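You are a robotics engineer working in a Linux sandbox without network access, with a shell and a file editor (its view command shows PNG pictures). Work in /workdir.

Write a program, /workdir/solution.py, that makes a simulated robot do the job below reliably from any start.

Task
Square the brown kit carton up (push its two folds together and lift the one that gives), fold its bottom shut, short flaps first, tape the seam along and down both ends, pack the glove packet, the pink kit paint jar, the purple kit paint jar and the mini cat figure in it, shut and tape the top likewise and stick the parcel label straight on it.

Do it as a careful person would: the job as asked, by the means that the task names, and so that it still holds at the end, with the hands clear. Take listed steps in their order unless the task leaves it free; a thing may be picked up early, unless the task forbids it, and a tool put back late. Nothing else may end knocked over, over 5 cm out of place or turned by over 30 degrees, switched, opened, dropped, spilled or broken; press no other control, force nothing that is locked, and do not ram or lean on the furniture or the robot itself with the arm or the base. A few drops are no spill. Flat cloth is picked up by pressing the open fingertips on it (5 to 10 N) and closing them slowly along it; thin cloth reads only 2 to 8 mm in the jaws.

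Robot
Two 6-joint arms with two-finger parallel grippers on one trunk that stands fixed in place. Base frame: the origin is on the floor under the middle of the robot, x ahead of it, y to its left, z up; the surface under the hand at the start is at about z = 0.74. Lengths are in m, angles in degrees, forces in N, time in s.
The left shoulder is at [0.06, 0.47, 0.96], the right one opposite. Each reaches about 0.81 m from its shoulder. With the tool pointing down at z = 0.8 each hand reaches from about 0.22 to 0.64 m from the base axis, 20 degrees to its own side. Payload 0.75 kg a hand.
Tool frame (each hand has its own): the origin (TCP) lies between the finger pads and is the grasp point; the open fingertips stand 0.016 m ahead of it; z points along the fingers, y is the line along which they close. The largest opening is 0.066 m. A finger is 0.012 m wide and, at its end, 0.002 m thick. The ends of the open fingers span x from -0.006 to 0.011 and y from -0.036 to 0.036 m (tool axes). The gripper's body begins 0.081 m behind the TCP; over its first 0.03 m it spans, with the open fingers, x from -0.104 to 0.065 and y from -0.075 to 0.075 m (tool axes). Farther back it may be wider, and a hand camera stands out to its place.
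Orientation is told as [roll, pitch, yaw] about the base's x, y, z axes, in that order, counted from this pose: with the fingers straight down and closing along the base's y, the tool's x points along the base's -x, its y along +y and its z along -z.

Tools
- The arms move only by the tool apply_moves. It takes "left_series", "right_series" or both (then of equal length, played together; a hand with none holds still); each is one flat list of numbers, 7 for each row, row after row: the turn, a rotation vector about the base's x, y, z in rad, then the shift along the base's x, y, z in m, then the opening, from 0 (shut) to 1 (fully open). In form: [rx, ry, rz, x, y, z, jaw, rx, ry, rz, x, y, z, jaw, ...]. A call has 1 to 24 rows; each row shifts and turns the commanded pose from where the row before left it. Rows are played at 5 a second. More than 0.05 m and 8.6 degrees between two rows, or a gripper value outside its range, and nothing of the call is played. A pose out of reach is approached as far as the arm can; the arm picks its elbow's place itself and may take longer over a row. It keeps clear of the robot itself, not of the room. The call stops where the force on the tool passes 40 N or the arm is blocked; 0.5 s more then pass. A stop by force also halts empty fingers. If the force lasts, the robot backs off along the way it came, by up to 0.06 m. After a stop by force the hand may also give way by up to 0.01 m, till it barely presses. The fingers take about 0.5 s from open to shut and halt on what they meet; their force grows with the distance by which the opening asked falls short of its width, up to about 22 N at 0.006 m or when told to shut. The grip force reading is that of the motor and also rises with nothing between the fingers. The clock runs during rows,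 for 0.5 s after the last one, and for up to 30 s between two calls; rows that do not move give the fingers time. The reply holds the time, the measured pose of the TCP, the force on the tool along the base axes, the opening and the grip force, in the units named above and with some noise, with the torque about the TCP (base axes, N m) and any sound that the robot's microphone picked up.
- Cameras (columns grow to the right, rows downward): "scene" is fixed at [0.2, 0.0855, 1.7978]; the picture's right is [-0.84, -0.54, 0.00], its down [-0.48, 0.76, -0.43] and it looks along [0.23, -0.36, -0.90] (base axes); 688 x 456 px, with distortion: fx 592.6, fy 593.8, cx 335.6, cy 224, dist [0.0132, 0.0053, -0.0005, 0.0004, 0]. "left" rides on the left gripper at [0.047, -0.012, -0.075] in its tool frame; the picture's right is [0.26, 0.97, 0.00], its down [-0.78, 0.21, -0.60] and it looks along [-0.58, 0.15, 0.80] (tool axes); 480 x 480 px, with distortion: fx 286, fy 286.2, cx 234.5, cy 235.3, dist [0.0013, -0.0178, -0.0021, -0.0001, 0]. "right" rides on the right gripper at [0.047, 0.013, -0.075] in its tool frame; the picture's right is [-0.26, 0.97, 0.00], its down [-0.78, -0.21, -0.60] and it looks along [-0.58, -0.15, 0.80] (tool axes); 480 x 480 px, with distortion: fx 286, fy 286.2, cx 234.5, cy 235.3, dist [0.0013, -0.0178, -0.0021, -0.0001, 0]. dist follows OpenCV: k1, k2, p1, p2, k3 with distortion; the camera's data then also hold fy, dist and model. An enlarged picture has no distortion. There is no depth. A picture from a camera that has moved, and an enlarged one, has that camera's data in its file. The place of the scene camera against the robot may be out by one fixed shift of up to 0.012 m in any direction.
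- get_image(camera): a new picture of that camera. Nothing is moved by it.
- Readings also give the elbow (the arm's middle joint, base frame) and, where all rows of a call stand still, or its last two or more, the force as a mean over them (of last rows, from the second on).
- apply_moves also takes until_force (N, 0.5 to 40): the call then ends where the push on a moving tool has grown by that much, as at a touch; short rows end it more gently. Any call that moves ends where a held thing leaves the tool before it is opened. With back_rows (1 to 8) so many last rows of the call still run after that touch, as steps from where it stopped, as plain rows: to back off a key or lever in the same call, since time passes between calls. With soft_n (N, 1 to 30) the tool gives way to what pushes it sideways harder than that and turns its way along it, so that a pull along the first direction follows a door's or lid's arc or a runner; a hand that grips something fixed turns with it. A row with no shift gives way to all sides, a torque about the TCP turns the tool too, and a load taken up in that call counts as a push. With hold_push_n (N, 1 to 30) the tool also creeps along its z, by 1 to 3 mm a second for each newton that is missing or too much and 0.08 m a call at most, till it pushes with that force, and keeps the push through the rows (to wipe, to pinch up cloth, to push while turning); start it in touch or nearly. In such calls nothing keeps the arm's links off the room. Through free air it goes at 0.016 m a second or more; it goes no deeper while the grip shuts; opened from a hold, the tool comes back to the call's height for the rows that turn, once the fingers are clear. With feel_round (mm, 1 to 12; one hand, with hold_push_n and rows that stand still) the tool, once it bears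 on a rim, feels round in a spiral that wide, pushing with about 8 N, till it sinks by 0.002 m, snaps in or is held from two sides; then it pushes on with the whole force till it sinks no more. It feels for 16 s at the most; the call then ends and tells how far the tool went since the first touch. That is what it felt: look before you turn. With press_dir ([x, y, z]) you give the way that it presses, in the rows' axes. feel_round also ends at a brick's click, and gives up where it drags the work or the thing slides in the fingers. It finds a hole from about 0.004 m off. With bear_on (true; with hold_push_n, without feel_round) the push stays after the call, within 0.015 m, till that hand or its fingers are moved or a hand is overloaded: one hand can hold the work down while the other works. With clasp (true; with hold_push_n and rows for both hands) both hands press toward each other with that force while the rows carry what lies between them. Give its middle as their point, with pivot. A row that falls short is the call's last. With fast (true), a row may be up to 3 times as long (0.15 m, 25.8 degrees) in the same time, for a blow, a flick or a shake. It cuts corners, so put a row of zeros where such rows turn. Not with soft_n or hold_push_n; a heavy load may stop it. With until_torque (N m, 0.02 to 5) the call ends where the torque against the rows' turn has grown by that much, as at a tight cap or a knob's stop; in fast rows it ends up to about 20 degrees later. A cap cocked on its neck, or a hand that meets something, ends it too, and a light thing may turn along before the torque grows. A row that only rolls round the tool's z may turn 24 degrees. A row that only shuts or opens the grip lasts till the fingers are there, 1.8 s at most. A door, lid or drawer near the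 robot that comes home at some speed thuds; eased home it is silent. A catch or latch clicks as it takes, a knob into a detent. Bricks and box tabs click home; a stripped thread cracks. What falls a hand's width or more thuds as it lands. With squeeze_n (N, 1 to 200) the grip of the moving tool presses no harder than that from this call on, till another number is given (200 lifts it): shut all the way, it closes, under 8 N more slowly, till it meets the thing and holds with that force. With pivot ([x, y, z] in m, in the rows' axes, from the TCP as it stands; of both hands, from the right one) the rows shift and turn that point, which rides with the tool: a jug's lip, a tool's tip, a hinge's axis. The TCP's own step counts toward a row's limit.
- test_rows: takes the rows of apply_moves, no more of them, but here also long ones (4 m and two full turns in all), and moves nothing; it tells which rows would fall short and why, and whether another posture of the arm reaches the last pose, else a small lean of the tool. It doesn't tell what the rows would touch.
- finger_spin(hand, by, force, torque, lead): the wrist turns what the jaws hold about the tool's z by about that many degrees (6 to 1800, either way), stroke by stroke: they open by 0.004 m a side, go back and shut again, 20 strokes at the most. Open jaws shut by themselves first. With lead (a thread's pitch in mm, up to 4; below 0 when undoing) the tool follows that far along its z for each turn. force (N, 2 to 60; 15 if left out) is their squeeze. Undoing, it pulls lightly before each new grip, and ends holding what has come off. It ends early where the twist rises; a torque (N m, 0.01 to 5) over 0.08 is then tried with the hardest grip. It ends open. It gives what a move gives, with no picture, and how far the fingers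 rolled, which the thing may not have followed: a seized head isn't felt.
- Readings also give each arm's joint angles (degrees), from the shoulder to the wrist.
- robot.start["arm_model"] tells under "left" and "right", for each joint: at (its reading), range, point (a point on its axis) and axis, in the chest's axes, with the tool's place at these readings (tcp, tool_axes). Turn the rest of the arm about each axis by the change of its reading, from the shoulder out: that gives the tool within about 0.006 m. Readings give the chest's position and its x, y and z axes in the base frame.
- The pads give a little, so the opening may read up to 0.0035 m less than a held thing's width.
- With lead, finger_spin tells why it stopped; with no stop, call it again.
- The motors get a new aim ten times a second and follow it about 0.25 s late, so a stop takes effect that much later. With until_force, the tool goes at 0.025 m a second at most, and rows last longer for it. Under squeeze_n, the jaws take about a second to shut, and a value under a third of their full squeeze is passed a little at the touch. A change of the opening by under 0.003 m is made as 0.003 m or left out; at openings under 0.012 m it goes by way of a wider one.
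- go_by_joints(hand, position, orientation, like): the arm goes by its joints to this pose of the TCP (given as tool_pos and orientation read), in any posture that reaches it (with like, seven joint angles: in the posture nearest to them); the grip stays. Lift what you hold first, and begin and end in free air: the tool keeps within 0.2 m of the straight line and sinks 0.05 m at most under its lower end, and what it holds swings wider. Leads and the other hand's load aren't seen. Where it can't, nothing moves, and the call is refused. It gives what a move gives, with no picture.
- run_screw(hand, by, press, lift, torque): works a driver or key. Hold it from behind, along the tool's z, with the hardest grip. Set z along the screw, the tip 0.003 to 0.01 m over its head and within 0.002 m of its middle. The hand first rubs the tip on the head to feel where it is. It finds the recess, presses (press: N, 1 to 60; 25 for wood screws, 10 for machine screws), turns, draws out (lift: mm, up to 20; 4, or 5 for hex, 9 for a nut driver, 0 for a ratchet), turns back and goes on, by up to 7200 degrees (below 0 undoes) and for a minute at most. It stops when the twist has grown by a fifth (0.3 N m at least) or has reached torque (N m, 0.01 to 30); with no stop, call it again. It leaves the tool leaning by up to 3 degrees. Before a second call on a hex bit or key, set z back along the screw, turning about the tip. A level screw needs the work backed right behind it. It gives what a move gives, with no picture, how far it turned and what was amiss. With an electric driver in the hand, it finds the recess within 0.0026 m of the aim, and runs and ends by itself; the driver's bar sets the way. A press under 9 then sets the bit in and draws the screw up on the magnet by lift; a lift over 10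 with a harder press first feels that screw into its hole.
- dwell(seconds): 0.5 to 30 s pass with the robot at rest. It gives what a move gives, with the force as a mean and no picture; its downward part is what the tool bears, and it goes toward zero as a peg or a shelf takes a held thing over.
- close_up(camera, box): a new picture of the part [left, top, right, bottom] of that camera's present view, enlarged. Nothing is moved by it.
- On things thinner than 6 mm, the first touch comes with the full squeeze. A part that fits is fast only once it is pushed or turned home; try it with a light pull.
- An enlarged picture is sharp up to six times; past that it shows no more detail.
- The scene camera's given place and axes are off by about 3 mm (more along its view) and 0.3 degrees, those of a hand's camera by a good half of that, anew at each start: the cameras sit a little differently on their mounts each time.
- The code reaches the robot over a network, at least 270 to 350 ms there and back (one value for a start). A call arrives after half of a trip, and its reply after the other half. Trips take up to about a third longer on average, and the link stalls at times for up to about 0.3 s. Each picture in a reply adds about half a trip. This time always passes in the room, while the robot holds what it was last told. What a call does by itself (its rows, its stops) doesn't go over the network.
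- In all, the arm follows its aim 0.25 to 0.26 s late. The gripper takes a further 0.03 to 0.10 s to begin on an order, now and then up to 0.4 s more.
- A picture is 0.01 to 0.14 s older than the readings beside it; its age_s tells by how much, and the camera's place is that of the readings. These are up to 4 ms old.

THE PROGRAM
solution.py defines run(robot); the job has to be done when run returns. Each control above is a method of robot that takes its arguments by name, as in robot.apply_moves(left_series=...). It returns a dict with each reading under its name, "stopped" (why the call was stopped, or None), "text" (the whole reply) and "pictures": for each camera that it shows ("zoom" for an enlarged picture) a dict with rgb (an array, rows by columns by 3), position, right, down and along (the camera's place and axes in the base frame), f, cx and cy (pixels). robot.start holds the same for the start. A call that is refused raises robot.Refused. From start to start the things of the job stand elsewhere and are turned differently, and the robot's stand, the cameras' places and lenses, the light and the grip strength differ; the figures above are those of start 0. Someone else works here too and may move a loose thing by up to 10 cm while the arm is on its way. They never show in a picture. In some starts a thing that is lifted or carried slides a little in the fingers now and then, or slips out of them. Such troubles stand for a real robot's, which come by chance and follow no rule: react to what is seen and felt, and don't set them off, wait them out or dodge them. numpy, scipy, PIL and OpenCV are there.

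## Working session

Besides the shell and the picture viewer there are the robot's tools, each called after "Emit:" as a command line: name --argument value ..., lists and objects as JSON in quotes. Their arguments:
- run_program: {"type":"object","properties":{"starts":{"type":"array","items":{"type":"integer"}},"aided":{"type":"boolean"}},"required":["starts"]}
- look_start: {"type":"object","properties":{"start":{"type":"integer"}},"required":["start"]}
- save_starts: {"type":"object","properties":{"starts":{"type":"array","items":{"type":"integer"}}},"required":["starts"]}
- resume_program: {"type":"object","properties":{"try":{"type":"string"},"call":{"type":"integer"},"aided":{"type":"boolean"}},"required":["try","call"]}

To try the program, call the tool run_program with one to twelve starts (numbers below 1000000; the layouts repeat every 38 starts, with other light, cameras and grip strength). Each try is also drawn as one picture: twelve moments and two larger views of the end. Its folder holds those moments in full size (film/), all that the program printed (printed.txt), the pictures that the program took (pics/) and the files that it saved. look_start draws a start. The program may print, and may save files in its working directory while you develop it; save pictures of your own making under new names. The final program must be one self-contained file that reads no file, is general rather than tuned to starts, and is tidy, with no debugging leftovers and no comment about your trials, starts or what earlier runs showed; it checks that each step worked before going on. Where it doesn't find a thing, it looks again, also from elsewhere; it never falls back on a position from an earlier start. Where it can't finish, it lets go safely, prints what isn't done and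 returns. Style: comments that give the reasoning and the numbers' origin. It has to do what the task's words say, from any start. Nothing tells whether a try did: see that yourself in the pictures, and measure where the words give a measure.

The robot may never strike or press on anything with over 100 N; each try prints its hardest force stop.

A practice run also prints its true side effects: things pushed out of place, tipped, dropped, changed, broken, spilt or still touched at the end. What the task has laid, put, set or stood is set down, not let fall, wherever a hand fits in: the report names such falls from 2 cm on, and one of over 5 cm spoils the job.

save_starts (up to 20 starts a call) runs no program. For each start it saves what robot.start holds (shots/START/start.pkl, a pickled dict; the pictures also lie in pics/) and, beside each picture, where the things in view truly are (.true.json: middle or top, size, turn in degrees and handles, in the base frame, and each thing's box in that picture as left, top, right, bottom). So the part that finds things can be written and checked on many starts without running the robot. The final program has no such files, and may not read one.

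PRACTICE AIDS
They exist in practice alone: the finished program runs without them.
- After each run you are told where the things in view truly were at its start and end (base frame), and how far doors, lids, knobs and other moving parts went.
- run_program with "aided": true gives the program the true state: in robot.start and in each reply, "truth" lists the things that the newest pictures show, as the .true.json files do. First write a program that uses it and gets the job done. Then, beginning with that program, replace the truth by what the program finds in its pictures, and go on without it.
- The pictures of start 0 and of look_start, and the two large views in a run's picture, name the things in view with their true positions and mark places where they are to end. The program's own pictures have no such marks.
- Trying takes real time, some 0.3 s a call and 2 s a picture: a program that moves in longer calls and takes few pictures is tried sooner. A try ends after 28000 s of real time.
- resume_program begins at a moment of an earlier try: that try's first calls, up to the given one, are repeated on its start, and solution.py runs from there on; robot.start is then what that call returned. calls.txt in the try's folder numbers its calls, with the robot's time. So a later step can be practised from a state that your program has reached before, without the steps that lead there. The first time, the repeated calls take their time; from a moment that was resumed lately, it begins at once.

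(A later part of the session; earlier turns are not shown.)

```bash
cd /workdir; cat src/a_geom.py src/b_motion.py
```

```text
import itertools

import cv2
import numpy as np
from scipy import ndimage
from scipy.optimize import least_squares
from scipy.spatial import cKDTree
from scipy.spatial.transform import Rotation

# ---------------------------------------------------------------- geometry
# Poses are 4 x 4 matrices in the base frame; lengths are in m and angles in degrees.

X, Y, Z = np.eye(3)
TABLE = 0.74
HANDS = ('left', 'right')
DOWN = np.diag([-1.0, 1.0, -1.0])  # the tool's axes at orientation [0, 0, 0]


class Trouble(Exception):
    """A step can't go on as planned."""


def vec(*a):
    return np.array(a, float)


def norm(v):
    return float(np.linalg.norm(v))


def unit(v):
    return np.asarray(v, float) / norm(v)


def cos(a):
    return np.cos(np.radians(a))


def sin(a):
    return np.sin(np.radians(a))


def tan(a):
    return np.tan(np.radians(a))


def wrap(a, period=360):
    return (a + period / 2) % period - period / 2


def heading(v):
    return float(np.degrees(np.arctan2(v[1], v[0])))


def rot(axis, angle):
    x, y, z = unit(axis)
    k = np.array([[0, -z, y], [z, 0, -x], [-y, x, 0]])
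    return np.eye(3) + sin(angle) * k + (1 - cos(angle)) * k @ k


def spin(v):
    """The rotation of a rotation vector given in degrees."""
    return rot(v, norm(v)) if norm(v) > 1e-12 else np.eye(3)


def pose(p=(0, 0, 0), R=np.eye(3)):
    T = np.eye(4)
    T[:3, :3], T[:3, 3] = R, p
    return T


def inv(T):
    return pose(-T[:3, :3].T @ T[:3, 3], T[:3, :3].T)


def at(T, p):
    return np.asarray(p, float) @ T[:3, :3].T + T[:3, 3]


def shifted(T, d):
    return pose(T[:3, 3] + d, T[:3, :3])


def turned(T, axis, angle, about=None):
    about = T[:3, 3] if about is None else np.asarray(about, float)
    R = rot(axis, angle)
    return pose(about + R @ (T[:3, 3] - about), R @ T[:3, :3])


def tool(p, z, y):
    """The tool at p with its fingers along z, closing as nearly along y as that allows."""
    z = unit(z)
    y = unit(y - z * (z @ y))
    return pose(p, np.column_stack([np.cross(y, z), y, z]))


def fingers(tip, z, y):
    """The same for the point between the fingertips, which is 16 mm ahead of the TCP."""
    T = tool(tip, z, y)
    return shifted(T, -T[:3, :3] @ vec(0.003, 0, 0.016))


def turn_between(A, B):
    """The rotation vector, in rad about the base's axes, that takes pose A to pose B."""
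    return Rotation.from_matrix(B[:3, :3] @ A[:3, :3].T).as_rotvec()


def between(A, B, share):
    R = spin(share * np.degrees(turn_between(A, B))) @ A[:3, :3]
    return pose(A[:3, 3] + share * (B[:3, 3] - A[:3, 3]), R)


# ---------------------------------------------------------------- the arms
# Link lengths and joint ranges are those of robot.start["arm_model"]. Its third joint is
# fixed, which leaves six; the left arm is the mirror image of the right one.

SHOULDER = {'left': vec(0.06, 0.47, 0.96), 'right': vec(0.06, -0.47, 0.96)}
MIRROR = {'left': vec(-1, 1, 1, -1, 1, -1), 'right': np.ones(6)}
UPPER_ARM, FOREARM, HAND = np.hypot(0.3, 0.06), 0.3, 0.2
CRANK = np.degrees(np.arctan2(0.06, 0.3))
LOWEST = vec(-175, -104, 2, -175, -105, -175)
HIGHEST = vec(175, 70, 178, 175, 126, 175)


def links(side, q):
    """The tool's pose, the elbow, the wrist and the six joint axes at the joint angles q."""
    q = q * MIRROR[side]
    waist = rot(Z, q[0])
    elbow = SHOULDER[side] + waist @ rot(Y, q[1] + CRANK)[:, 2] * UPPER_ARM
    fore = waist @ rot(Y, q[1] + q[2])
    wrist = elbow + fore[:, 2] * FOREARM
    rolled = fore @ rot(Z, q[3])
    R = rolled @ rot(Y, q[4]) @ rot(Z, q[5])
    axes = np.array([Z, waist[:, 1], waist[:, 1], fore[:, 2], rolled[:, 1], R[:, 2]])
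    return pose(wrist + R[:, 2] * HAND, R), elbow, wrist, axes * MIRROR[side][:, None]


def fk(side, q):
    return links(side, q)[0]


def postures(side, T):
    """The joint angles within range that give the tool pose T: none, one or both wrists."""
    w = T[:3, 3] - HAND * T[:3, 2] - SHOULDER[side]
    c = (w @ w - UPPER_ARM ** 2 - FOREARM ** 2) / (2 * UPPER_ARM * FOREARM)
    if abs(c) > 1:
        return []
    bend = np.degrees(np.arccos(c))
    lean = heading([w[2], np.hypot(w[0], w[1])]) - heading([UPPER_ARM + FOREARM * c, FOREARM * sin(bend)])
    M = (rot(Z, heading(w)) @ rot(Y, lean + bend)).T @ T[:3, :3]
    a, b, c = heading(M[:, 2]), np.degrees(np.arccos(np.clip(M[2, 2], -1, 1))), heading([-M[2, 0], M[2, 1]])
    both = [vec(heading(w), lean - CRANK, bend + CRANK, *wrist) * MIRROR[side]
            for wrist in ((a, b, c), (wrap(a + 180), -b, wrap(c + 180)))]
    return [q for q in both if (q >= LOWEST).all() and (q <= HIGHEST).all()]


def ik(side, T, near):
    return min(postures(side, T), key=lambda q: np.abs(q - near).sum(), default=None)


# ---------------------------------------------------------------- room to move
# The hand is taken as points on a few solids, measured in the scene camera's pictures and
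# checked against the gripper's given size. Everything else is taken as boxes.


def solid(near, far, step=0.009):
    """Points on the skin between two rectangles (z, x from, x to, y from, y to) across the tool."""
    points = []
    count = int(abs(near[0] - far[0]) / step) + 2
    for k, (z, x0, x1, y0, y1) in enumerate(np.linspace(near, far, count)):
        xs, ys = (np.linspace(a, b, int(abs(b - a) / step) + 2) for a, b in ((x0, x1), (y0, y1)))
        points += [(x, y, z) for x in xs for y in ys if k in (0, count - 1) or x in (x0, x1) or y in (y0, y1)]
    return np.array(points)


FINGER = np.vstack([solid((0.016, -0.0015, 0.008, 0, 0.002), (-0.04, -0.023, 0.022, 0, 0.022)),
                    solid((-0.048, -0.023, 0.022, 0, 0.023), (-0.081, -0.022, 0.014, 0, 0.028), 0.014)])
PALM = np.vstack([solid((-0.081, -0.028, 0.01, -0.075, 0.075), (-0.106, -0.028, 0.01, -0.075, 0.075), 0.012),
                  solid((-0.083, -0.035, 0.02, -0.03, 0.03), (-0.2, -0.025, 0.025, -0.03, 0.03), 0.018),
                  solid((-0.097, -0.104, -0.075, -0.022, 0.022), (-0.135, -0.095, -0.03, -0.022, 0.022), 0.014)])
LENS = solid((-0.072, 0.043, 0.06, 0.005, 0.024), (-0.092, 0.04, 0.065, 0.005, 0.024), 0.01)
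LINK_RADIUS = 0.045


def hand_points(side, width):
    """The gripper in the tool's frame, with the fingers that far apart."""
    finger = FINGER + Y * width / 2
    return np.vstack([finger, finger * vec(1, -1, 1), PALM, LENS * vec(1, 1 if side == 'right' else -1, 1)])


def link_points(side, q):
    """Points along the middle of the upper arm and the forearm."""
    _, elbow, wrist, _ = links(side, q)
    return np.vstack([np.linspace(SHOULDER[side], elbow, 7), np.linspace(elbow, wrist, 10)])


def gap(points, boxes):
    """The least distance from the points to boxes given as (pose, size); below 0 inside one."""
    least = 0.1
    middle = points.mean(0)
    spread = np.sqrt(((points - middle) ** 2).sum(1).max())
    for T, size in boxes:
        half = np.asarray(size) / 2
        if (np.abs((middle - T[:3, 3]) @ T[:3, :3]) - half).max() - spread < least:
            d = np.abs((points - T[:3, 3]) @ T[:3, :3]) - half
            d = d[d.max(1) < max(least, 0)]
            if len(d):
                least = min(least, (np.linalg.norm(np.maximum(d, 0), axis=1) + np.minimum(d.max(1), 0)).min())
    return least


def slack(side, q):
    """How far an arm is from stretching, from its joints' ends and from a straight wrist, where
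    it would have to whirl. One degree counts as 2 mm."""
    stretch = norm(links(side, q)[2] - SHOULDER[side])
    return min(0.595 - stretch, 0.002 * min(np.minimum(q - LOWEST, HIGHEST - q).min(), q[4] - 8))


# The table, the arms' platform at its farthest, and the leaflet that leans behind the work.
FURNITURE = [(pose((0.7, 0, TABLE - 0.1)), (1.0, 3.0, 0.2)), (pose((-0.02, 0, 0.635)), (0.48, 1.3, 0.4)),
             (pose((0.78, -0.2, 0.86), rot(Y, 15)), (0.14, 0.5, 0.3))]


class Room:
    """What one arm has to keep clear of: the furniture, some boxes and the other arm."""

    def __init__(self, arm, other, boxes, width, beside=None):
        self.arm, self.boxes = arm, FURNITURE + list(boxes)
        self.points = np.vstack([hand_points(arm.side, width), arm.load])
        track = [other.aim] if beside is None else [other.joints_for(T, bent=True) for T in beside]
        points = np.vstack([hand_points(other.side, other.width), other.load])
        self.hand = cKDTree(np.vstack([at(other.true_pose(q), points) for q in track]))
        self.limb = cKDTree(np.vstack([link_points(other.side, q + other.zero) for q in track]))

    def clearance(self, q):
        points = at(self.arm.true_pose(q), self.points)
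        limb = link_points(self.arm.side, q + self.arm.zero)
        near = lambda tree, some: tree.query(some, distance_upper_bound=0.15)[0].min()
        # Both arms may be out of place, so they keep 8 mm more from each other than from things.
        arms = min(near(self.hand, points[::4]), near(self.limb, limb) - 2 * LINK_RADIUS,
                   min(near(self.limb, points[::4]), near(self.hand, limb)) - LINK_RADIUS) - 0.008
        return min(arms, gap(points, self.boxes), gap(limb[4:], self.boxes) - LINK_RADIUS)

    def route(self, start, goal):
        """Joint angles to pass on the way, found by growing a random tree from either end."""
        ends = [(q, self.clearance(q)) for q in (start, goal)]

        def free(a, b):
            count = int(np.abs(b - a).max() / 2.5) + 2
            for k in sorted(range(1, count + 1), key=lambda k: -(k & -k)):
                q = a + (b - a) * k / count
                # 25 mm in the open, less where the way begins or ends close to something.
                need = min([0.025] + [had - 0.003 + 0.001 * np.abs(q - end).max() for end, had in ends])
                if self.clearance(q) < need:
                    return False
            return True

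        if free(start, goal):
            return [goal]
        random = np.random.default_rng(0)
        trees = [[start]], [[goal]]
        for n in range(400):
            scatter = min(6 + n / 4, 35)
            via = start + (goal - start) * random.uniform(-0.1, 1.1)
            via = via + scatter * (random.normal(size=6) * vec(0.6, 0.6, 0.6, 1, 1, 1) - vec(0, 0.6, 0, 0, 0, 0))
            via = np.clip(via, np.maximum(LOWEST, vec(-175, -80, 20, -175, 12, -175)), HIGHEST - 5)
            if self.clearance(via) < 0.025:
                continue
            joined = []
            for tree in trees:
                nearest = sorted(tree[1:], key=lambda way: np.abs(way[-1] - via).sum())[:2]
                joined.append(next((way for way in tree[:1] + nearest if free(way[-1], via)), None))
            if all(way is not None for way in joined):
                return joined[0][1:] + [via] + joined[1][::-1]
            for tree, way in zip(trees, joined):
                if way is not None:
                    tree.append(way + [via])
        raise Trouble(f'the {self.arm.side} hand finds no free way')


# ---------------------------------------------------------------- moving
# A soft joint rests short of its command by its friction and sags under the arm's weight.
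# Both are added to the command beforehand. The figures, in degrees, are fits of commanded
# against read joint angles; the sag's are per metre of lever of the elbow, wrist and TCP.

FRICTION = vec(0.2, 1.03, 0.48, 0.32, 0.26, 0.27)
SAG = np.array([[0, 0, 0], [1.66, 0.88, 1.53], [0, 1.55, -0.48], [0, 0, 3.25], [0, 0, 0.9], [0, 0, 0]])
OPENING = 0.066


class Arm:
    def __init__(self, side, reading):
        self.side = side
        self.zero = np.zeros(6)  # true minus read joint angles
        self.base = np.eye(4)  # takes the shoulder from its nominal place to its true one
        self.bias = np.zeros(6)  # tracking error that friction and sag don't explain
        self.way = np.zeros(6)  # the way each joint last moved, -1 to 1
        self.jaw = 1.0
        self.load = np.zeros((0, 3))  # points on what the hand holds, in the tool's frame
        self.read(reading)
        self.restart()

    def read(self, reading):
        get = lambda name: np.array(reading[self.side + '_' + name], float)
        R = Rotation.from_euler('xyz', get('orientation'), degrees=True).as_matrix() @ DOWN
        self.read_pose = pose(get('tool_pos'), R)
        self.q = np.delete(get('joint angles'), 2)
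        self.force = get('wrist_force')
        self.width = float(get('grip_width'))

    def restart(self):
        """After a stop the robot's own aim lies where the tool is."""
        self.sent, self.aim = self.read_pose, self.q

    def true_pose(self, q):
        return self.base @ fk(self.side, q + self.zero)

    @property
    def tcp(self):
        return self.true_pose(self.q)

    @property
    def goal(self):
        return self.true_pose(self.aim)

    @property
    def lag(self):
        """How far the tool is held off its goal; the joints make about 1 N of each mm."""
        return self.tcp[:3, 3] - self.goal[:3, 3]

    def joints_for(self, T, near=None, bent=False):
        """The joint angles for T; with bent, those with the wrist bent the usual way."""
        near = self.aim if near is None else near
        found = [q - self.zero for q in postures(self.side, inv(self.base) @ T) if q[4] > 0 or not bent]
        return min(found, key=lambda q: np.abs(q - near).sum(), default=None)

    def sag(self, q):
        T, elbow, wrist, axes = links(self.side, q)
        pivots = np.array([SHOULDER[self.side]] * 2 + [elbow] + [wrist] * 3)
        levers = [-np.cross(axes, p - pivots)[:, 2] for p in (elbow, wrist, T[:3, 3])]
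        return (SAG * np.transpose(levers)).sum(1)

    def command(self, q):
        """The pose to ask for so that the joints go on from their last aim to q."""
        self.way = np.clip(self.way + (q - self.aim) / 0.15, -1, 1)
        self.aim = q
        return fk(self.side, q + FRICTION * self.way - self.sag(q) - self.bias)


class Body:
    def __init__(self, robot):
        self.robot = robot
        self.arms = {side: Arm(side, robot.start) for side in HANDS}
        self.left, self.right = self.arms['left'], self.arms['right']

    def call(self, name, **arguments):
        reply = getattr(self.robot, name)(**arguments)
        if 'left_tool_pos' in reply:
            for arm in self.arms.values():
                arm.read(reply)
        return reply

    def play(self, tracks, jaws=None, rest=0, **options):
        """Plays lists of joint angles, one row each, and tells whether they ran to their end."""
        for side, jaw in (jaws or {}).items():
            self.arms[side].jaw = float(np.clip(jaw / OPENING, 0, 1))
        arms = [self.arms[side] for side in HANDS if side in tracks or side in (jaws or {})]
        count = max([len(track) for track in tracks.values()] + [1])
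        rows = []
        for i in range(count):
            poses = [arm.command(tracks[arm.side][i]) if arm.side in tracks else arm.sent for arm in arms]
            steps = [np.r_[turn_between(arm.sent, T), T[:3, 3] - arm.sent[:3, 3]] for arm, T in zip(arms, poses)]
            parts = int(max(max(norm(s[:3]) / 0.148, norm(s[3:]) / 0.049) for s in steps)) + 1
            rows += [[s / parts for s in steps]] * parts
            for arm, T in zip(arms, poses):
                arm.sent = T
        rows += [[np.zeros(6)] * len(arms)] * rest
        for first in range(0, len(rows), 24):
            series = {arm.side + '_series': [float(a) for row in rows[first:first + 24] for a in (*row[k], arm.jaw)]
                      for k, arm in enumerate(arms)}
            if self.call('apply_moves', **series, **options)['stopped']:
                for arm in arms:
                    arm.restart()
                return False
        return True

    def move(self, paths, speed=0.15, turn=35, **options):
        """Moves the tools in step along straight lines through the poses of their paths."""
        paths = {side: [path] if isinstance(path, np.ndarray) else path for side, path in paths.items()}
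        last = {side: self.arms[side].goal for side in paths}
        tracks = {side: [self.arms[side].aim] for side in paths}
        for poses in zip(*paths.values()):
            ends = dict(zip(paths, poses))
            seconds = max(max(norm(T[:3, 3] - last[side][:3, 3]) / speed,
                              np.degrees(norm(turn_between(last[side], T))) / turn) for side, T in ends.items())
            count = max(1, int(np.ceil(5 * seconds - 0.01)))
            for side, T in ends.items():
                for i in range(count):
                    q = self.arms[side].joints_for(between(last[side], T, (i + 1) / count), tracks[side][-1])
                    if q is None or np.abs(q - tracks[side][-1]).max() > 60:
                        raise Trouble(f'the {side} hand cannot reach {np.round(T[:3, 3], 2)}')
                    tracks[side].append(q)
            last = ends
        return self.play({side: track[1:] for side, track in tracks.items()}, **options)

    def swing(self, side, stations, **options):
        """Moves by straight lines in joint space, which pass through stretched wrists smoothly."""
        track = [self.arms[side].aim]
        for q in stations:
            way = [fk(side, p) for p in np.linspace(track[-1], q, 9)]
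            length = max(norm(B[:3, 3] - A[:3, 3]) / 0.042 for A, B in zip(way, way[1:]))
            turn = max(norm(turn_between(A, B)) / 0.135 for A, B in zip(way, way[1:]))
            count = int(max(8 * length, 8 * turn, np.abs(q - track[-1]).max() / 10)) + 1
            track += list(np.linspace(track[-1], q, count + 1)[1:])
        return self.play({side: track[1:]}, **options)

    def room(self, side, boxes, width=None, beside=None):
        arm, other = (self.left, self.right) if side == 'left' else (self.right, self.left)
        return Room(arm, other, boxes, arm.width if width is None else width, beside)

    def travel(self, side, T, boxes, width=None):
        """Takes a hand through free air to T, round these boxes, and sets its opening on the way."""
        arm = self.arms[side]
        goal = arm.joints_for(T, bent=True)
        if goal is None:
            raise Trouble(f'the {side} hand cannot reach {np.round(T[:3, 3], 2)}')
        stations = self.room(side, boxes, max(arm.width, width or 0)).route(arm.aim, goal)
        return self.swing(side, stations, jaws=None if width is None else {side: width})

    def choose(self, side, paths, boxes, width=None, beside=None, enough=0.03):
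        """The index of the path, a list of poses, that leaves the arm the most room and reach."""
        arm, room = self.arms[side], self.room(side, boxes, width, beside)
        ranked = []
        for index, path in enumerate(paths):
            track = [arm.joints_for(T, bent=True) for T in path]
            if all(q is not None for q in track) and np.abs(np.diff(track, axis=0)).max(initial=0) < 90:
                reach = min(slack(side, q + arm.zero) for q in track)
                ranked.append((reach, 0.1 * min(reach, 0.06) - 2e-5 * np.abs(track[0] - arm.aim).sum(), index, track))
        best, choice = -1, None
        for reach, bonus, index, track in sorted(ranked, key=lambda r: -min(r[0], enough) - r[1]):
            score = least = min(reach, enough)
            for q in track[::-1]:
                if score + bonus <= best:
                    break
                score = min(score, room.clearance(q))
            if score + bonus > best and least > 0:
                best, choice = score + bonus, index
                self.found = score, reach, track[0]
        if choice is None:
            raise Trouble(f'the {side} hand cannot reach {np.round(paths[0][0][:3, 3], 2)}')
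        return choice

    def jump(self, side, T):
        """Goes by the robot's own planner, which also makes its aim known exactly."""
        arm = self.arms[side]
        q = arm.joints_for(T)
        arm.sent = arm.command(q)
        angles = Rotation.from_matrix(arm.sent[:3, :3] @ DOWN).as_euler('xyz', degrees=True)
        self.call('go_by_joints', hand=side, position=arm.sent[:3, 3].tolist(), orientation=angles.tolist(),
                  like=np.insert(q, 2, 0).tolist())

    def settle(self, *sides, within=0.002, tries=3):
        """Takes out what is left of the tracking error. The tools have to be free of contact."""
        for _ in range(tries):
            arms = [self.arms[side] for side in sides]
            arms = [arm for arm in arms if norm(arm.lag) > within or norm(turn_between(arm.tcp, arm.goal)) > 0.02]
            if not arms:
                return
            for arm in arms:
                error = arm.q - arm.aim
                off = np.abs(error) > 0.12
                arm.bias = arm.bias + np.where(off, np.clip(error, -3, 3), 0) * np.where(error * arm.way < 0, 1, 0.7)
                arm.way = np.where(off, -np.sign(error), arm.way)
            self.play({arm.side: [arm.aim] for arm in arms})

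    def trace(self, paths, most=0.012, speed=0.05, after=None):
        """Follows paths under a light load: each step adds what the tool fell short by in the
        one before, up to a limit, so that the force stays small where something is in the way."""
        extra = {side: np.zeros(3) for side in paths}
        for poses in zip(*paths.values()):
            if not self.move({side: shifted(T, extra[side]) for side, T in zip(paths, poses)}, speed=speed):
                return False
            for side, T in zip(paths, poses):
                extra[side] = extra[side] + 0.8 * (T[:3, 3] - self.arms[side].tcp[:3, 3])
                extra[side] *= min(1, most / max(norm(extra[side]), 1e-9))
            if after:
                after()
        return True

    def grip(self, side, width, **options):
        return self.play({}, jaws={side: width}, **options)
```

```bash
cd /workdir; cat src/c_vision.py src/d_carton.py src/g_fold.py src/x_dev.py; cat exp/e35.py
```

```text
# ---------------------------------------------------------------- cameras


def nudge(p, about=np.zeros(3)):
    """A small correction: a shift p[:3] in mm and a turn p[3:] in degrees about a point."""
    R = spin(p[3:])
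    return pose(p[:3] / 1000 + about - R @ about, R)


def camera_pose(picture):
    axes = np.column_stack([picture[name] for name in ('right', 'down', 'along')])
    return pose(picture['position'], Rotation.from_matrix(axes).as_matrix())


class View:
    """A picture freed of distortion, with the camera's pose as the robot gave it."""

    def __init__(self, picture):
        f = picture['f']
        self.K = np.array([[f, 0, picture['cx']], [0, picture.get('fy', f), picture['cy']], [0, 0, 1]])
        rgb = np.asarray(picture['rgb'], np.float32)
        if picture.get('dist') is not None:
            rgb = cv2.undistort(rgb, self.K, np.array(picture['dist'], float))
        self.rgb = rgb
        self.given = self.T = camera_pose(picture)
        self.side = None  # the hand that carries the camera
        self.free = np.ones(rgb.shape[:2], np.float32)  # 0 where the robot hides the room

    def pixels(self, points, T=None):
        local = at(inv(self.T if T is None else T), points)
        return (local[..., :2] / np.maximum(local[..., 2:], 0.005)) * np.diag(self.K)[:2] + self.K[:2, 2]

    def rays(self, pixels):
        xy = (np.asarray(pixels, float) - self.K[:2, 2]) / np.diag(self.K)[:2]
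        return np.concatenate([xy, np.ones(xy.shape[:-1] + (1,))], -1) @ self.T[:3, :3].T

    def on_level(self, pixels, z):
        rays = self.rays(pixels)
        return self.T[:3, 3] + rays * ((z - self.T[2, 3]) / rays[..., 2:])

    def hide(self, points, margin=6):
        """Marks the convex hull of these points as hidden."""
        hull = cv2.convexHull(np.clip(self.pixels(points), -3000, 3000).astype(np.int32))
        cv2.fillConvexPoly(self.free, hull, 0)
        cv2.polylines(self.free, [hull], True, 0, 2 * margin)


def sample(image, pixels):
    """The image's values at pixels given as a table; 0 beyond its border."""
    pixels = np.asarray(pixels, np.float32)
    return cv2.remap(image, pixels[..., 0], pixels[..., 1], cv2.INTER_LINEAR)


def finger_points(width):
    """The corners of each finger in the tool's frame: a thin triangle, 12 mm wide at its end."""
    return [np.array([[x, sign * (width / 2 + y), z] for z, xs, ys in ((0.016, (-0.006, 0.008), (0, 0.003)),
                                                                       (-0.06, (-0.024, 0.024), (0, 0.022)))
                      for x in xs for y in ys]) for sign in (-1, 1)]


def edge_points(edges, step=0.008):
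    """Points along edges (from, to), each with a second point that gives the edge's direction."""
    rows = []
    for a, b in edges:
        a, b = np.asarray(a, float), np.asarray(b, float)
        count = max(2, int(norm(b - a) / step))
        rows += [(p, p + 0.002 * unit(b - a)) for p in a + np.outer((np.arange(count) + 0.5) / count, b - a)]
    return np.array(rows)


def find_steps(view, image, points, reach, least):
    """Looks across each edge, within reach pixels, for where the image falls most steeply.

    Seen from the camera, an edge runs with its bright side on the left. Gives which points had
    such a step, the pixels where it lies and the edges' normals in the picture."""
    here, ahead = view.pixels(points[:, 0]), view.pixels(points[:, 1])
    along = (ahead - here) / np.maximum(np.linalg.norm(ahead - here, axis=1, keepdims=True), 1e-9)
    normal = np.column_stack([-along[:, 1], along[:, 0]])
    offsets = np.arange(-reach - 2, reach + 2.1, 0.5)
    line = here[:, None] + offsets[None, :, None] * normal[:, None]
    profile = np.mean([sample(image, line + k * along[:, None]) for k in (-1.5, 0, 1.5)], 0)
    profile = ndimage.gaussian_filter1d(profile, 1.5, axis=1)
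    free = ndimage.minimum_filter1d(sample(view.free, line), 9, axis=1)[:, 3:-3] > 0.99
    fall = np.where(free, profile[:, :-6] - profile[:, 6:], 0)
    best = np.argmax(fall[:, 1:-1] * (1 - 0.3 * (offsets[4:-4] / reach) ** 2), axis=1) + 1
    a, b, c = (fall[np.arange(len(best)), best + k] for k in (-1, 0, 1))
    found = (b > least) & (b >= a) & (b >= c) & (a > 0) & (c > 0) & free[:, free.shape[1] // 2]
    offset = offsets[3:-3][best] + 0.25 * (a - c) / np.minimum(a - 2 * b + c, -1e-9)
    return found, here + offset[:, None] * normal, normal


# ---------------------------------------------------------------- the carton
# Sizes between the creases, which lie on the inner faces of the board.

LENGTH, WIDTH, HEIGHT, FLAP, BOARD = 0.22, 0.15, 0.102, 0.076, 0.0035
SIDES = {'near': (X, LENGTH, WIDTH), 'far': (-X, LENGTH, WIDTH), 'left': (-Y, WIDTH, LENGTH), 'right': (Y, WIDTH, LENGTH)}


class Box:
    """The carton as it stands. Its frame lies in the middle between the creases of the long
    upper flaps; x runs along the seam, from the far end to the near one, and z is up."""

    def __init__(self, frame):
        self.frame = frame
        self.flaps = dict.fromkeys(SIDES, 0.0)  # 0 is upright, 90 is shut

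    def hinge(self, name, angle):
        """A flap's frame: x along its crease, y out of its outer face, z to its free edge."""
        out, span, _ = SIDES[name]
        along = np.cross(out, Z)
        # The short flaps are creased one board lower, so that the long ones lie on them.
        middle = out * span / 2 - Z * (BOARD if span == LENGTH else 0)
        return self.frame @ pose(middle, rot(along, angle) @ np.column_stack([along, out, Z]))

    def on_flap(self, name, angle, radius, along=0.0, off=0.0):
        return at(self.hinge(name, angle), (along, BOARD + off, radius))

    def parts(self, without=()):
        """The walls and flaps as boxes, for the check of room."""
        boxes = []
        for name, (_, _, breadth) in SIDES.items():
            boxes.append((self.hinge(name, 0) @ pose((0, BOARD / 2, -0.09)), (breadth, BOARD, 0.18)))
            if name not in without:
                middle = pose((0, BOARD / 2, FLAP / 2))
                boxes.append((self.hinge(name, self.flaps[name]) @ middle, (breadth - 2 * BOARD, BOARD, FLAP)))
        return boxes


# ---------------------------------------------------------------- folding
# A crease springs back by up to 58 degrees. A short flap therefore stays shut only if it has
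# been pressed far into the carton; the long ones can't be, and are held until they are taped.


class Folder(Body):
    box = None

    def obstacles(self):
        return []

    def around(self, without=()):
        return self.obstacles() + self.box.parts(without)

    def best(self, side, make, options, boxes, width=0.0, beside=None):
        """The option for which make gives the path with the most room."""
        options = list(options)
        return options[self.choose(side, [make(*option) for option in options], boxes, width, beside)]

    def pinch(self, side, later=np.eye(4)):
        """Takes the left long flap from above, leaning toward the hand's own end of the carton."""
        hinge, own = self.box.hinge('left', self.box.flaps['left']), 1 if side == 'right' else -1

        def path(lean, sign):
            T = hinge @ fingers((0, BOARD / 2, 0.042), -Z - own * tan(lean) * X, sign * Y)
            return [shifted(T, 0.055 * hinge[:3, 2]), T, later @ T]

        above, T, _ = path(*self.best(side, path, itertools.product((25, 32, 40, 46), (1, -1)), self.around(['left']), 0.045))
        self.travel(side, above, self.around(), 0.045)
        self.settle(side)
        self.move({side: T}, speed=0.08)
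        self.grip(side, 0, rest=2, squeeze_n=200)

    def let_go(self, side):
        self.grip(side, 0.04, rest=1)
        self.move({side: shifted(self.arms[side].goal, 0.06 * Z)})

    def fold_short(self, side, name, along):
        """A fingertip doesn't slide on the board, so it follows the arc of one point of the flap."""
        out = SIDES[name][0]

        def poses(aside, lean, turn, angles=(157, 120, 90, 45, 0), off=0.0):
            # The finger leans outward to clear the upright flap's edge, and ends upright inside.
            return [fingers(self.box.on_flap(name, angle, 0.046, along, off),
                            -self.box.frame[:3, :3] @ (Z + out * tan(np.interp(angle, (45, 157), (lean, -8))) + Y * tan(aside)),
                            self.box.frame[:3, :3] @ rot(Z, turn) @ X) for angle in angles]

        options = itertools.product((-10, 0, 10, 20, 30), (15, 25), range(0, 360, 45))
        way = self.best(side, poses, options, self.around([name]))
        self.travel(side, poses(*way, [0], 0.03)[0], self.around(), 0)
        self.settle(side)
        self.trace({side: poses(*way, (0, 15, 30, 42, 54, 64, 72, 80, 88, 100, 115, 130, 142, 152, 157))}, after=self.watch)
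        self.call('dwell', seconds=8)
        self.move({side: poses(*way, (130, 110, 90, 70))}, speed=0.08)
        self.move({side: shifted(self.arms[side].goal, 0.08 * Z)})
        self.box.flaps[name] = 88

    def fold_long(self):
        """Both hands push against each other, so the carton stays where it is."""
        frame, paths, first = self.box.frame[:3, :3], {}, {}
        for side in HANDS:
            out = SIDES[side][0]

            def poses(lean, aside, turn, angles=(90, 45, 0), off=0.0):
                return [fingers(self.box.on_flap(side, angle, 0.055, 0, off),
                                -frame @ (Z + out * tan(lean) + X * tan(aside)), frame @ rot(Z, turn) @ X)
                        for angle in angles]

            options = itertools.product((25, 35), (15, 30, 40) if side == 'left' else (-15, 0), range(0, 360, 45))
            way = self.best(side, poses, options, self.around(HANDS), beside=paths.get('left'))
            paths[side], first[side] = poses(*way, (0, 15, 30, 45, 60, 72, 82, 90)), poses(*way, [0], 0.04)[0]
        for side in HANDS:
            self.travel(side, first[side], self.around(), 0)
        self.settle(*HANDS)
        self.trace(paths, after=self.watch)
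        self.call('dwell', seconds=8)
        self.move({side: paths[side][-2:1:-1] + [shifted(paths[side][2], 0.04 * Z)] for side in HANDS}, speed=0.08)
        self.box.flaps.update(left=50, right=50)


import pickle,warnings,base64
warnings.simplefilter('ignore')
V=vec
def r3(v,n=3): return np.round(np.asarray(v,float),n).tolist() if n else np.round(v).astype(int).tolist()
def log(*a):
    with open('log.txt','a') as f: print(*a,file=f)
def rpy(p,o): return pose(p,Rotation.from_euler('xyz',o,degrees=True).as_matrix()@DOWN)
class Bot(Folder):
    def __init__(s,robot,state=None):
        Body.__init__(s,robot); s.n=0; s.truth={}; s.mem={}; s.shots=[]
        if state:
            for h in HANDS:
                s.arms[h].__dict__.update(state['arms'][h])
                if s.arms[h].base.shape!=(4,4): s.arms[h].base=np.eye(4)
                s.arms[h].__dict__.setdefault('load',np.zeros((0,3)))
            s.n,s.truth,s.mem=state['n'],state['truth'],state['mem']
        else: s.mem['cam']={k:v for k,v in robot.start['pictures']['scene'].items() if k!='rgb'}
        s.note(robot.start)
    def watch(s):
        log(s.n,'L',r3(s.left.lag*1e3,0),'R',r3(s.right.lag*1e3,0),' '.join(f"{''.join(w[0] for w in k.split()[:2])}={t['now']:.0f}" for k,t in sorted(s.truth.items()) if 'now' in t and t['n']==s.n and (s.mem.get('end','bottom') in k or k=='left wall')))
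    def best(s,*a,**k):
        o=Folder.best(s,*a,**k); log('best',a[0],o,r3(s.found[:2]),r3(s.found[2],0)); return o
    def usecal(s):
        for h in HANDS: s.arms[h].__dict__.update(CAL[h])
    def note(s,r):
        seen=set()
        for t in r.get('truth',[]):
            k=t['name'].replace('brown kit carton ','')
            while k in seen: k+='2'
            seen.add(k); s.truth[k]=dict(t,n=s.n)
    def ck(s,name):
        pickle.dump(dict(arms={h:s.arms[h].__dict__ for h in HANDS},n=s.n,truth=s.truth,mem=s.mem),open(f'ck_{name}.pkl','wb')); log('CK',name,s.n)
    def call(s,name,**k):
        r=Body.call(s,name,**k); s.n+=1; s.note(r); s.last=r
        extra=[l for l in r['text'].split('\n') if l and not l.startswith(('left_','right_','chest','t:','taken')) and 'joints allow' not in l and 'of its own' not in l and 'so far' not in l and l!=r['stopped']]
        if extra or r['stopped']: log(s.n,name,'!!',r['stopped'],extra)
        for c,p in (r.get('pictures') or {}).items():
            pickle.dump(dict(pic=p,cam=k.get('camera'),q={h:s.arms[h].q for h in HANDS},w={h:s.arms[h].width for h in HANDS},read={h:s.arms[h].read_pose for h in HANDS},truth=r.get('truth'),tag=getattr(s,'tag','')),open(f'shot_{s.n:03d}.pkl','wb'))
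        return r
    def say(s,tag,hands=HANDS):
        for h in hands:
            a=s.arms[h]; log(s.n,tag,h[0],r3(a.tcp[:3,3]),'lag',r3(a.lag*1e3,0),r3(np.degrees(turn_between(a.goal,a.tcp)),0),'F',r3(a.force,0),'w',a.width,'q',r3(a.q,0))
    def angles(s,tag=''):
        log(s.n,tag,' '.join(f"{''.join(w[0] for w in k.split()[:2]) if 'flap' in k else k.split()[0]}={t['now']:.1f}" for k,t in sorted(s.truth.items()) if 'now' in t and t['n']==s.n),[(t['centre'],t['yaw'],t['tilt']) for k,t in s.truth.items() if k=='brown kit carton' and t['n']==s.n])
    def pic(s,cam): return s.call('get_image',camera=cam)['pictures'][cam]
    def zoom(s,cam,box): return s.call('close_up',camera=cam,box=[int(b) for b in box])['pictures']['zoom']
    def look(s,P,r=0.2):
        c=s.mem['cam']; d=np.array(P)-c['position']; z=d@c['along']; u=c['cx']+c['f']*(d@c['right'])/z; v=c['cy']+c['f']*(d@c['down'])/z; k=c['f']*r/z
        return s.zoom('scene',[max(0,u-k*1.3),max(0,v-k),min(687,u+k*1.3),min(455,v+k)])
    def go(s,h,T,jaw=None,**k): return s.move({h:T},jaws=None if jaw is None else {h:jaw},**k)
    def by(s,h,d,**k): return s.go(h,shifted(s.arms[h].goal,d),**k)
    def jgo(s,jaws=None,**T):
        q={h:s.arms[h].joints_for(t) if t.shape==(4,4) else t for h,t in T.items()}
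        for h in q: assert q[h] is not None,(h,T[h])
        for h in q: s.swing(h,[q[h]],jaws=jaws)
    def pick(s,h,make,opts,boxes,w=0,tag='',**k):
        opts=list(opts); o=opts[s.choose(h,[make(o) for o in opts],boxes,w,**k)]; log('choose',tag,o,r3(s.found[:2]),r3(s.found[2],0)); return o
    def touch(s,h,step=0.004,n=10,d=-Z):
        a=s.arms[h]; l0=a.lag@d
        for i in range(n):
            s.by(h,d*step)
            if l0-a.lag@d>0.0065: break
        s.say('touch',[h]); s.by(h,-d*(l0-a.lag@d-0.003))
def view_pose(h,c,target,up):
    sg=1 if h=='right' else -1
    al=unit([-0.58,-0.15*sg,0.80]); ri=unit([-0.26*sg,0.97,0]); ri=unit(ri-al*(al@ri)); dn=np.cross(al,ri)
    a=unit(np.array(target,float)-c); d=unit(np.array(up,float)-a*(a@np.array(up,float))); r=np.cross(d,a)
    R=np.column_stack([r,d,a])@np.column_stack([ri,dn,al]).T
    return pose(np.array(c)-R@V(0.047,0.013*sg,-0.075),R)
def gun_frame(c,yaw):
    R=rot(Z,yaw); return pose(V(c[0],c[1],0.769)+R@V(0.0365,0.009,0),R)
ROLLER=V(0.105,-0.060,0)
def gun_at(roller,s,phi):
    s=unit(s); h=s*cos(phi)+Z*sin(phi); w=np.cross(Z,s)
    R=np.column_stack([-h,np.cross(w,-h),w]); return pose(np.array(roller)-R@ROLLER,R)
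def true_box(b):
    """x: left wall->right wall, y: toward the front wall, z: bottom->top; origin: middle of the body"""
    N={'brown kit carton':('centre',(0,0.07675,0))}
    for w,p in (('front',(0,0.075)),('back',(0,-0.075)),('left',(-0.11,0)),('right',(0.11,0))):
        h=0.051 if w in ('front','back') else 0.047
        N[w+' top flap']=('pivot',(*p,h)); N[w+' bottom flap']=('pivot',(*p,-h))
        if w!='front': N[w+' wall']=('centre',(p[0]*1.016,p[1]*1.023,0))
    A,B=zip(*[(v[1],b.truth[k][v[0]]) for k,v in N.items() if k in b.truth and b.truth[k]['n']==b.n]); A,B=np.array(A),np.array(B)
    R=Rotation.align_vectors(B-B.mean(0),A-A.mean(0))[0].as_matrix()
    return pose(B.mean(0)-R@A.mean(0),R)
def hand(tip,z,y,c=(0.003,0,0.016)):
    T=tool(tip,z,y); return shifted(T,-T[:3,:3]@V(*c))
def sbox(b,tag=''):
    B=true_box(b); log(b.n,tag,'box',r3(B[:3,3]),'x',r3(B[:3,0],2),'z',r3(B[:3,2],2)); return B
def flap_tip(b,name,th,r=0.06,along=0,out=0.0):
    """point on the outer face of a flap that stands up, at angle th"""
    t=b.truth[name]; a=unit(V(*t['axis'])*V(1,1,0)); inward=np.cross(a,Z)
    return V(*t['pivot'])+a*along+r*(Z*cos(th)+inward*sin(th))+(0.0035+out)*(Z*sin(th)-inward*cos(th))
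GRIP=tool(V(-0.085,-0.0245,-0.008),X*sin(31)-Z*cos(31),Y)
def take_gun(b):
    t=b.truth['red tape gun']; G=gun_frame(t['centre'],t['yaw'])@GRIP
    b.jgo(right=shifted(G,0.13*Z),jaws=dict(right=0.05)); b.go('right',shifted(G,0.06*Z)); b.settle('right'); b.go('right',G,speed=0.06); b.grip('right',0,rest=3,squeeze_n=200); b.say('gun',['right']); b.by('right',0.15*Z)
def gun_err(b,tag=''):
    t=b.truth['red tape gun']; P=b.right.tcp@inv(GRIP)
    log(b.n,tag,'gun err(gun frame)',r3(1e3*(at(inv(P),V(*t['centre']))+V(0.0365,0.009,0)),0),'handle',r3(1e3*at(inv(P),V(*t['handles'][0])),0),t['n']==b.n,'lag',r3(b.right.lag*1e3,0),r3(np.degrees(turn_between(b.right.goal,b.right.tcp)),0),'w',b.right.width)
def lean(tip,h,a,yh,K=np.eye(4),c=(0.003,0,0.016)):
    R=K[:3,:3]; z=-(Z*cos(a)+rot(Z,h)@X*sin(a)); return hand(tip,R@z,R@rot(Z,yh)@X,c)
DRY=False
def true_rim(b,name='front bottom flap',side='left'):
    if DRY: return pose(V(0.41,-0.16,0.917),rot(Z,155))
    t=b.truth[name]; a=unit(V(*t['axis'])*V(1,1,0)); inward=np.cross(a,Z); y=inward if side=='left' else -inward
    if t['n']!=b.n: log('stale',name,t['n'],b.n)
    return pose(V(*t['pivot'])+0.075*inward,np.column_stack([np.cross(y,Z),y,Z]))
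P=itertools.product
def rim2(b,dry,end='bottom'):
    if DRY: return dry
    g={w:b.truth[f'{w} {end} flap'] for w in ('front','back','left','right') if b.truth.get(f'{w} {end} flap',{}).get('n')==b.n}
    def inward(w): return np.cross(unit(V(*g[w]['axis'])*V(1,1,0)),Z)
    c=[(V(*g[u]['pivot'])+V(*g[w]['pivot']))/2+Z*dz for u,w,dz in (('front','back',0),('left','right',0.004)) if u in g and w in g]
    if not c: c=[V(*g[w]['pivot'])+inward(w)*(0.075 if w in ('front','back') else 0.11)+Z*(0 if w in ('front','back') else 0.004) for w in g]
    L=[w for w in ('front','back') if w in g]
    x=np.cross(inward(L[0]),Z) if L else inward(list(g)[0])
    if x[1]-x[0]<0: x=-x
    K=pose(np.mean(c,0),rot(Z,heading(x))); log('rim',r3(K[:3,3]),round(heading(x)),list(g)); return K
def Wf(b):
    def W(tag): log(tag,'L',r3(b.left.lag*1e3,0),'R',r3(b.right.lag*1e3,0)); b.angles()
    return W
def flapF(b,name):
    t=b.truth[name]; a=unit(V(*t['axis'])); p=V(*t['pivot']); z=V(*t['centre'])-p; z=rot(a,2.6)@unit(z-a*(a@z))
    return pose(p,np.column_stack([a,np.cross(z,a),z]))
def rel(b,h,name):
    if not DRY: log('   tip on',name,r3(at(inv(flapF(b,name))@b.arms[h].tcp,V(0.003,0,0.016))*1e3,0),'F',r3(b.arms[h].force,0))
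def gun_points():
    a=np.linspace(0,360,28,endpoint=False); ring=np.column_stack([cos(a),sin(a),0*a])
    P_=[ring*0.054+Z*w for w in (-0.029,0,0.029)]+[ROLLER+ring[::3]*0.012+Z*w for w in (-0.029,0,0.029)]
    P_+=[np.linspace((-0.06,v,w),(-0.187,v,w),10) for v in (-0.035,-0.012) for w in (-0.015,0.015)]
    P_+=[np.linspace((0.04,-0.01,w),(0.094,-0.033,w),5) for w in (-0.029,0.029)]
    return np.vstack(P_)
def run(robot):
    b=Bot(robot,STATE); C=V(0.39,-0.1,0.9); W=Wf(b); a=b.right
    D=0.078
    def hold(B,side,p,sg,off=0):
        out=SIDES[side][0]
        return B@fingers(out*(WIDTH/2+BOARD+off),-out*cos(p)-Z*sin(p),sg*X)
    def where(z,dry):
        if DRY: return dry
        b.look(C,0.25); T=true_box(b); x=T[:3,0]*np.sign(-T[0,0]); B=pose((T[0,3],T[1,3],z),rot(Z,heading(x))); log('where',r3(B[:3,3]),round(heading(x)),'zdir',r3(T[:3,2],2),r3(T[2,3])); return B
    B0=where(0.917-D,pose((0.435,-0.06,0.917-D),rot(Z,168))); B1=pose((0.39,-0.14,0.917-D),rot(Z,178)); sg={'left':1,'right':-1}; SQ=-0.015
    b.move({s:[hold(B0,s,35,sg[s],0.02),hold(B0,s,35,sg[s],SQ),hold(B1,s,35,sg[s],SQ),hold(B1,s,35,sg[s],0.03)] for s in HANDS},speed=0.05); b.watch()
    B0=where(0.917-D,B1); PI=12
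    b.move({s:hold(B0,s,PI,sg[s],0.012) for s in HANDS},jaws=dict(left=0.06,right=0.06)); b.settle(*HANDS)
    SQ=-0.018
    b.move({s:hold(B0,s,PI,sg[s],SQ) for s in HANDS},speed=0.04); b.watch(); b.ck('clasp')
    mid=pose((0.40,-0.13,0.92),rot(Z,178)); B1=pose((0.39,-0.12,0.8455-0.102+D),rot(Z,178)@rot(Y,180))
    S=[(shifted(B0,0.02*Z),PI)]+[(mid@pose(R=rot(Y,f)),PI*cos(f)) for f in range(0,181,15)]+[(shifted(B1,0.02*Z),-PI),(B1,-PI)]
    for i,j in ((0,2),(2,5),(5,8),(8,11),(11,14),(14,15),(15,16)):
        b.move({s:[hold(B,s,p,sg[s],SQ) for B,p in S[i:j]] for s in HANDS},speed=0.08,turn=25); b.watch()
        if not DRY:
            T=true_box(b); e=inv(S[j-1][0])@T; log('   box in plan',r3(e[:3,3]*1e3,0),r3(e[:3,0],2),r3(e[:3,2],2))
        if i in (2,5,11): b.look(C,0.25)
    b.move({s:hold(shifted(B1,-0.005*Z),s,-PI,sg[s],SQ) for s in HANDS},speed=0.03); b.watch()
    b.move({s:hold(B1,s,-PI,sg[s],0.03) for s in HANDS},speed=0.04); where(0.8455,B1); b.angles(); b.ck('upright')
```

```bash
cd /workdir; cat dev/mk.py dev/dry.py dev/last.sh dev/lib.py; cat exp/e30.py; ls runs/064_start35; tail -5 runs/064_start35/log.txt
```

```text
"""mk.py exp/file.py [run_dir ckname]: builds solution.py from src/[a-w]*.py + the dev helpers + an experiment"""
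import sys,pickle,base64,glob
src=''.join(open(f).read() for f in sorted(glob.glob('src/[a-w]_*.py')))+open('src/x_dev.py').read()+'\nSTATE=None\n'
if len(sys.argv)>2:
    d=glob.glob(f'runs/{sys.argv[2]}*')[0]
    st=pickle.load(open(f'{d}/ck_{sys.argv[3]}.pkl','rb'))
    src+=f'STATE=pickle.loads(base64.b64decode({base64.b64encode(pickle.dumps(st))!r}))\n'
    print('resume',d,'call',st['n'])
import os
src+='CAL=pickle.loads(base64.b64decode(%r))\n'%base64.b64encode(open('dev/cal35.pkl','rb').read())
open('solution.py','w').write(src+open(sys.argv[1]).read())
"""dry.py start: runs solution.py against a kinematic stand-in (no physics) to catch code errors and unreachable poses"""
import sys,os,pickle,json,numpy as np
from scipy.spatial.transform import Rotation as Rot
s=int(sys.argv[1]); st=pickle.load(open(f'/workdir/shots/{s}/start.pkl','rb'))
T={}
for c in ('scene','left','right'):
    for t in json.load(open(f'/workdir/shots/{s}/pics/000_{c}.true.json'))['things']: T[t['name']+str(t.get('centre'))]=t
st['truth']=list(T.values())
K=G={}; exec(compile(open('/workdir/solution.py').read(),'solution.py','exec'),G)
if G.get('STATE'): st['truth']=[dict(t,name=k) for k,t in G['STATE']['truth'].items()]
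G['DRY']=True
K['FRICTION'][:]=0; K['SAG'][:]=0
class Robot:
    class Refused(Exception): pass
    def __init__(s):
        s.start=st; s.rd=dict(st); s.n=0; s.bad=0; s.rows=0
        s.cmd={h:K['rpy'](s.rd[h+'_tool_pos'],s.rd[h+'_orientation']) for h in ('left','right')}
        if G.get('STATE'):
            for h,a in G['STATE']['arms'].items(): s.rd[h+'_joint angles']=np.insert(a['q'],2,0); s.put(h,a['sent'])
    def put(s,h,T):
        q0=np.delete(s.rd[h+'_joint angles'],2); q=K['ik'](h,T,q0); s.cmd[h]=T
        if q is None or np.abs(q-q0).max()>25 or abs(q[4])<10:
            s.bad+=1
            if s.bad<12: print('call',s.n,h,'BAD',K['r3'](T[:3,3]),'from',K['r3'](q0,0),'to',None if q is None else K['r3'](q,0))
        if q is not None: s.rd[h+'_joint angles']=list(np.insert(q,2,0))
        s.rd[h+'_tool_pos']=list(T[:3,3]); s.rd[h+'_orientation']=Rot.from_matrix(T[:3,:3]@K['DOWN'].T).as_euler('xyz',degrees=True)
    def reply(s): s.n+=1; return dict(s.rd,text='',stopped=None,pictures=dict(st['pictures'],zoom=st['pictures']['scene']),truth=st['truth'])
    def apply_moves(s,left_series=None,right_series=None,**k):
        s.rows+=len(left_series or right_series)//7
        for h,r in (('left',left_series),('right',right_series)):
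            for row in np.reshape(r or [],(-1,7)):
                assert np.linalg.norm(row[:3])<=np.radians(8.6) and np.linalg.norm(row[3:6])<=0.05
                s.put(h,K['pose'](s.cmd[h][:3,3]+row[3:6],Rot.from_rotvec(row[:3]).as_matrix()@s.cmd[h][:3,:3])); s.rd[h+'_grip_width']=row[6]*0.066
        return dict(s.reply(),pictures={})
    def go_by_joints(s,hand,position,orientation,like=None):
        if like: s.rd[hand+'_joint angles']=like
        s.put(hand,K['rpy'](position,orientation)); return dict(s.reply(),pictures={})
    def __getattr__(s,n): return lambda **k:s.reply()
os.makedirs('/tmp/dry',exist_ok=True); os.chdir('/tmp/dry'); open('log.txt','w').close()
r=Robot(); G['run'](r); print('dry ok',r.n,'calls',r.rows,'rows',r.bad,'bad')
#!/bin/bash
# last.sh cols width [from] : log + montage of the newest run's own pictures
d=$(ls -d runs/* | sort | tail -1); echo $d; cat $d/log.txt | cut -c1-260 | tail -${LINES_:-60}
f=$(ls $d/pics/*.png | grep -v /000_ | tail -n ${3:-12}); [ -n "$f" ] && python3 dev/mont.py v/a.png $1 $2 $f
import glob as _g
for _f in sorted(_g.glob('/workdir/src/[a-x]_*.py')): exec(compile(open(_f).read(),_f,'exec'))
np.set_printoptions(precision=3,suppress=True,linewidth=170)
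def run(robot):
    b=Bot(robot,STATE); C=V(0.39,-0.1,0.9); W=Wf(b)
    K=pose(V(0.4,-0.098,0.917),rot(Z,153)); R=K[:3,:3]
    b.box=Box(K); b.box.flaps.update(near=90,far=95,left=90,right=90)
    def GP(x,z,al): return gun_at(at(K,(x,0,z)),R@X,al)@GRIP
    xw=0.11+BOARD+0.012; zt=BOARD+0.012
    def roller(): return at(b.right.tcp@inv(GRIP),ROLLER)
    ex=[np.zeros(3)]
    def roll(steps,speed=0.05):
        for x,z,al,n,press in steps:
            n=R@V(cos(n),0,sin(n)); want=at(K,(x,0,z))
            ok=b.go('right',shifted(GP(x,z,al),ex[0]-press*n),speed=speed)
            s=want-roller()
            if press>0: s=s-n*(n@s)
            ex[0]=ex[0]+0.8*s; ex[0]*=min(1,0.02/max(norm(ex[0]),1e-9))
            log(b.n,'want',r3([x*1e3,z*1e3,al],0),'roller',r3(1e3*at(inv(K),roller()),0),'ex',r3(R.T@ex[0]*1e3,0),'L',r3(R.T@b.left.lag*1e3,0),ok)
    E=at(K,(-0.11,0,0))
    roll([(-xw-0.015,-0.06,112,180,0),(-xw-0.008,-0.06,112,180,0),(-xw,-0.06,112,180,0.007),(-xw,-0.04,112,180,0.007),(-xw,-0.02,112,180,0.007),(-xw,-0.002,112,180,0.005)])
    b.pic('right'); b.look(E,0.12)
    roll([(-xw,0.008,110,180,0.002),(-xw+0.005,zt+0.004,108,90,0),(-0.105,zt,105,90,0.004),(-0.08,zt,100,90,0.007),(-0.05,zt,100,90,0.007),(-0.02,zt,100,90,0.007)])
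    b.watch(); gun_err(b); b.pic('left'); b.look(E,0.15); b.ck('half')
    G=b.right.tcp@inv(GRIP)
    b.by('left',0.05*Z); b.watch(); b.pic('left'); b.look(C,0.2)
    def L(x,lean,aside,turn,off=0): return fingers(at(K,(x,-0.058,BOARD+off)),-R@(Z-Y*tan(lean)+X*tan(aside)),R@rot(Z,turn)@X)
    path=[GP(-0.02,zt,95),GP(0.0,zt,45),GP(0.06,zt,45),GP(xw,0,40),GP(xw,-0.05,35),GP(xw,-0.05,55)]
    o=b.best('left',lambda *o:[L(*o,0.03),L(*o)],P((0.0,0.03,-0.03),(30,40,50),(-20,0,20),range(0,360,45)),b.around(HANDS),0,beside=path)
    b.travel('left',L(*o,0.03),b.around(),0); b.settle('left'); b.go('left',L(*o,-0.015),speed=0.05); b.watch(); b.look(C,0.2); b.ck('side')
    a=b.right; b.go('right',GP(-0.02,zt+0.012,100),speed=0.05); A=a.aim; B=[q-a.zero for q in postures('right',inv(a.base)@GP(-0.02,zt+0.012,45)) if q[4]<0][0]; Pt=at(K,(-0.02,0,zt+0.012)); track=[]
    for sh in np.linspace(0,1,17)[1:]:
        g=A+(B-A)*sh
        def full(v): q=g.copy(); q[[0,1,2,5]]=v; return q
        def f(v):
            G=a.true_pose(full(v))@inv(GRIP); return np.r_[at(G,ROLLER)-Pt,0.1*G[:3,2]@R@X]
        track.append(full(least_squares(f,g[[0,1,2,5]]).x))
    for i in range(0,16,4):
        b.play({'right':track[i:i+4]}); log('rock',r3(1e3*at(inv(K),roller()),0),r3(a.q,0),r3(a.aim,0))
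    ex[0]=np.zeros(3); b.look(C,0.2)
    roll([(-0.02,zt+0.006,45,90,0),(-0.02,zt,45,90,0.006),(0.02,zt,45,90,0.007),(0.05,zt,45,90,0.007),(0.08,zt,45,90,0.007),(0.108,zt,42,90,0.006),(xw-0.003,zt-0.003,40,45,0.002),(xw,0,38,0,0.003),(xw,-0.025,35,0,0.006),(xw,-0.05,35,0,0.006)])
    b.watch(); b.pic('right'); b.look(at(K,(0.11,0,0)),0.15); b.ck('down')
    roll([(xw,-0.05,a,0,0.004) for a in (42,48,54,60)])
    b.pic('right'); b.look(at(K,(0.11,0,0)),0.15)
    roll([(xw+0.04,-0.04,55,0,0)]);b.pic('right'); b.look(at(K,(0.11,0,0)),0.15); b.watch(); b.ck('cut')
calls.txt
ck_clasp.pkl
ck_upright.pkl
film
film.png
log.txt
pics
printed.txt
shot_350.pkl
shot_352.pkl
shot_358.pkl
shot_360.pkl
shot_363.pkl
shot_368.pkl
solution.py
   box in plan [18, 1, 27] [-1.0, -0.04, -0.0] [0.0, -0.02, -1.0]
366 L [24, 21, 1] R [17, -18, 13] bb=90 fb=90 lb=90 lw=88 rb=94
where [0.394, -0.117, 0.846] 179 zdir [0.0, -0.01, 1.0] 0.793
368  bb=89.8 bt=0.2 back=92.5 fb=89.9 ft=0.4 lt=1.1 rb=93.4 rt=-0.9 right=87.5 [([0.395, -0.195, 0.792], 178.0, 90)]
CK upright 368
```

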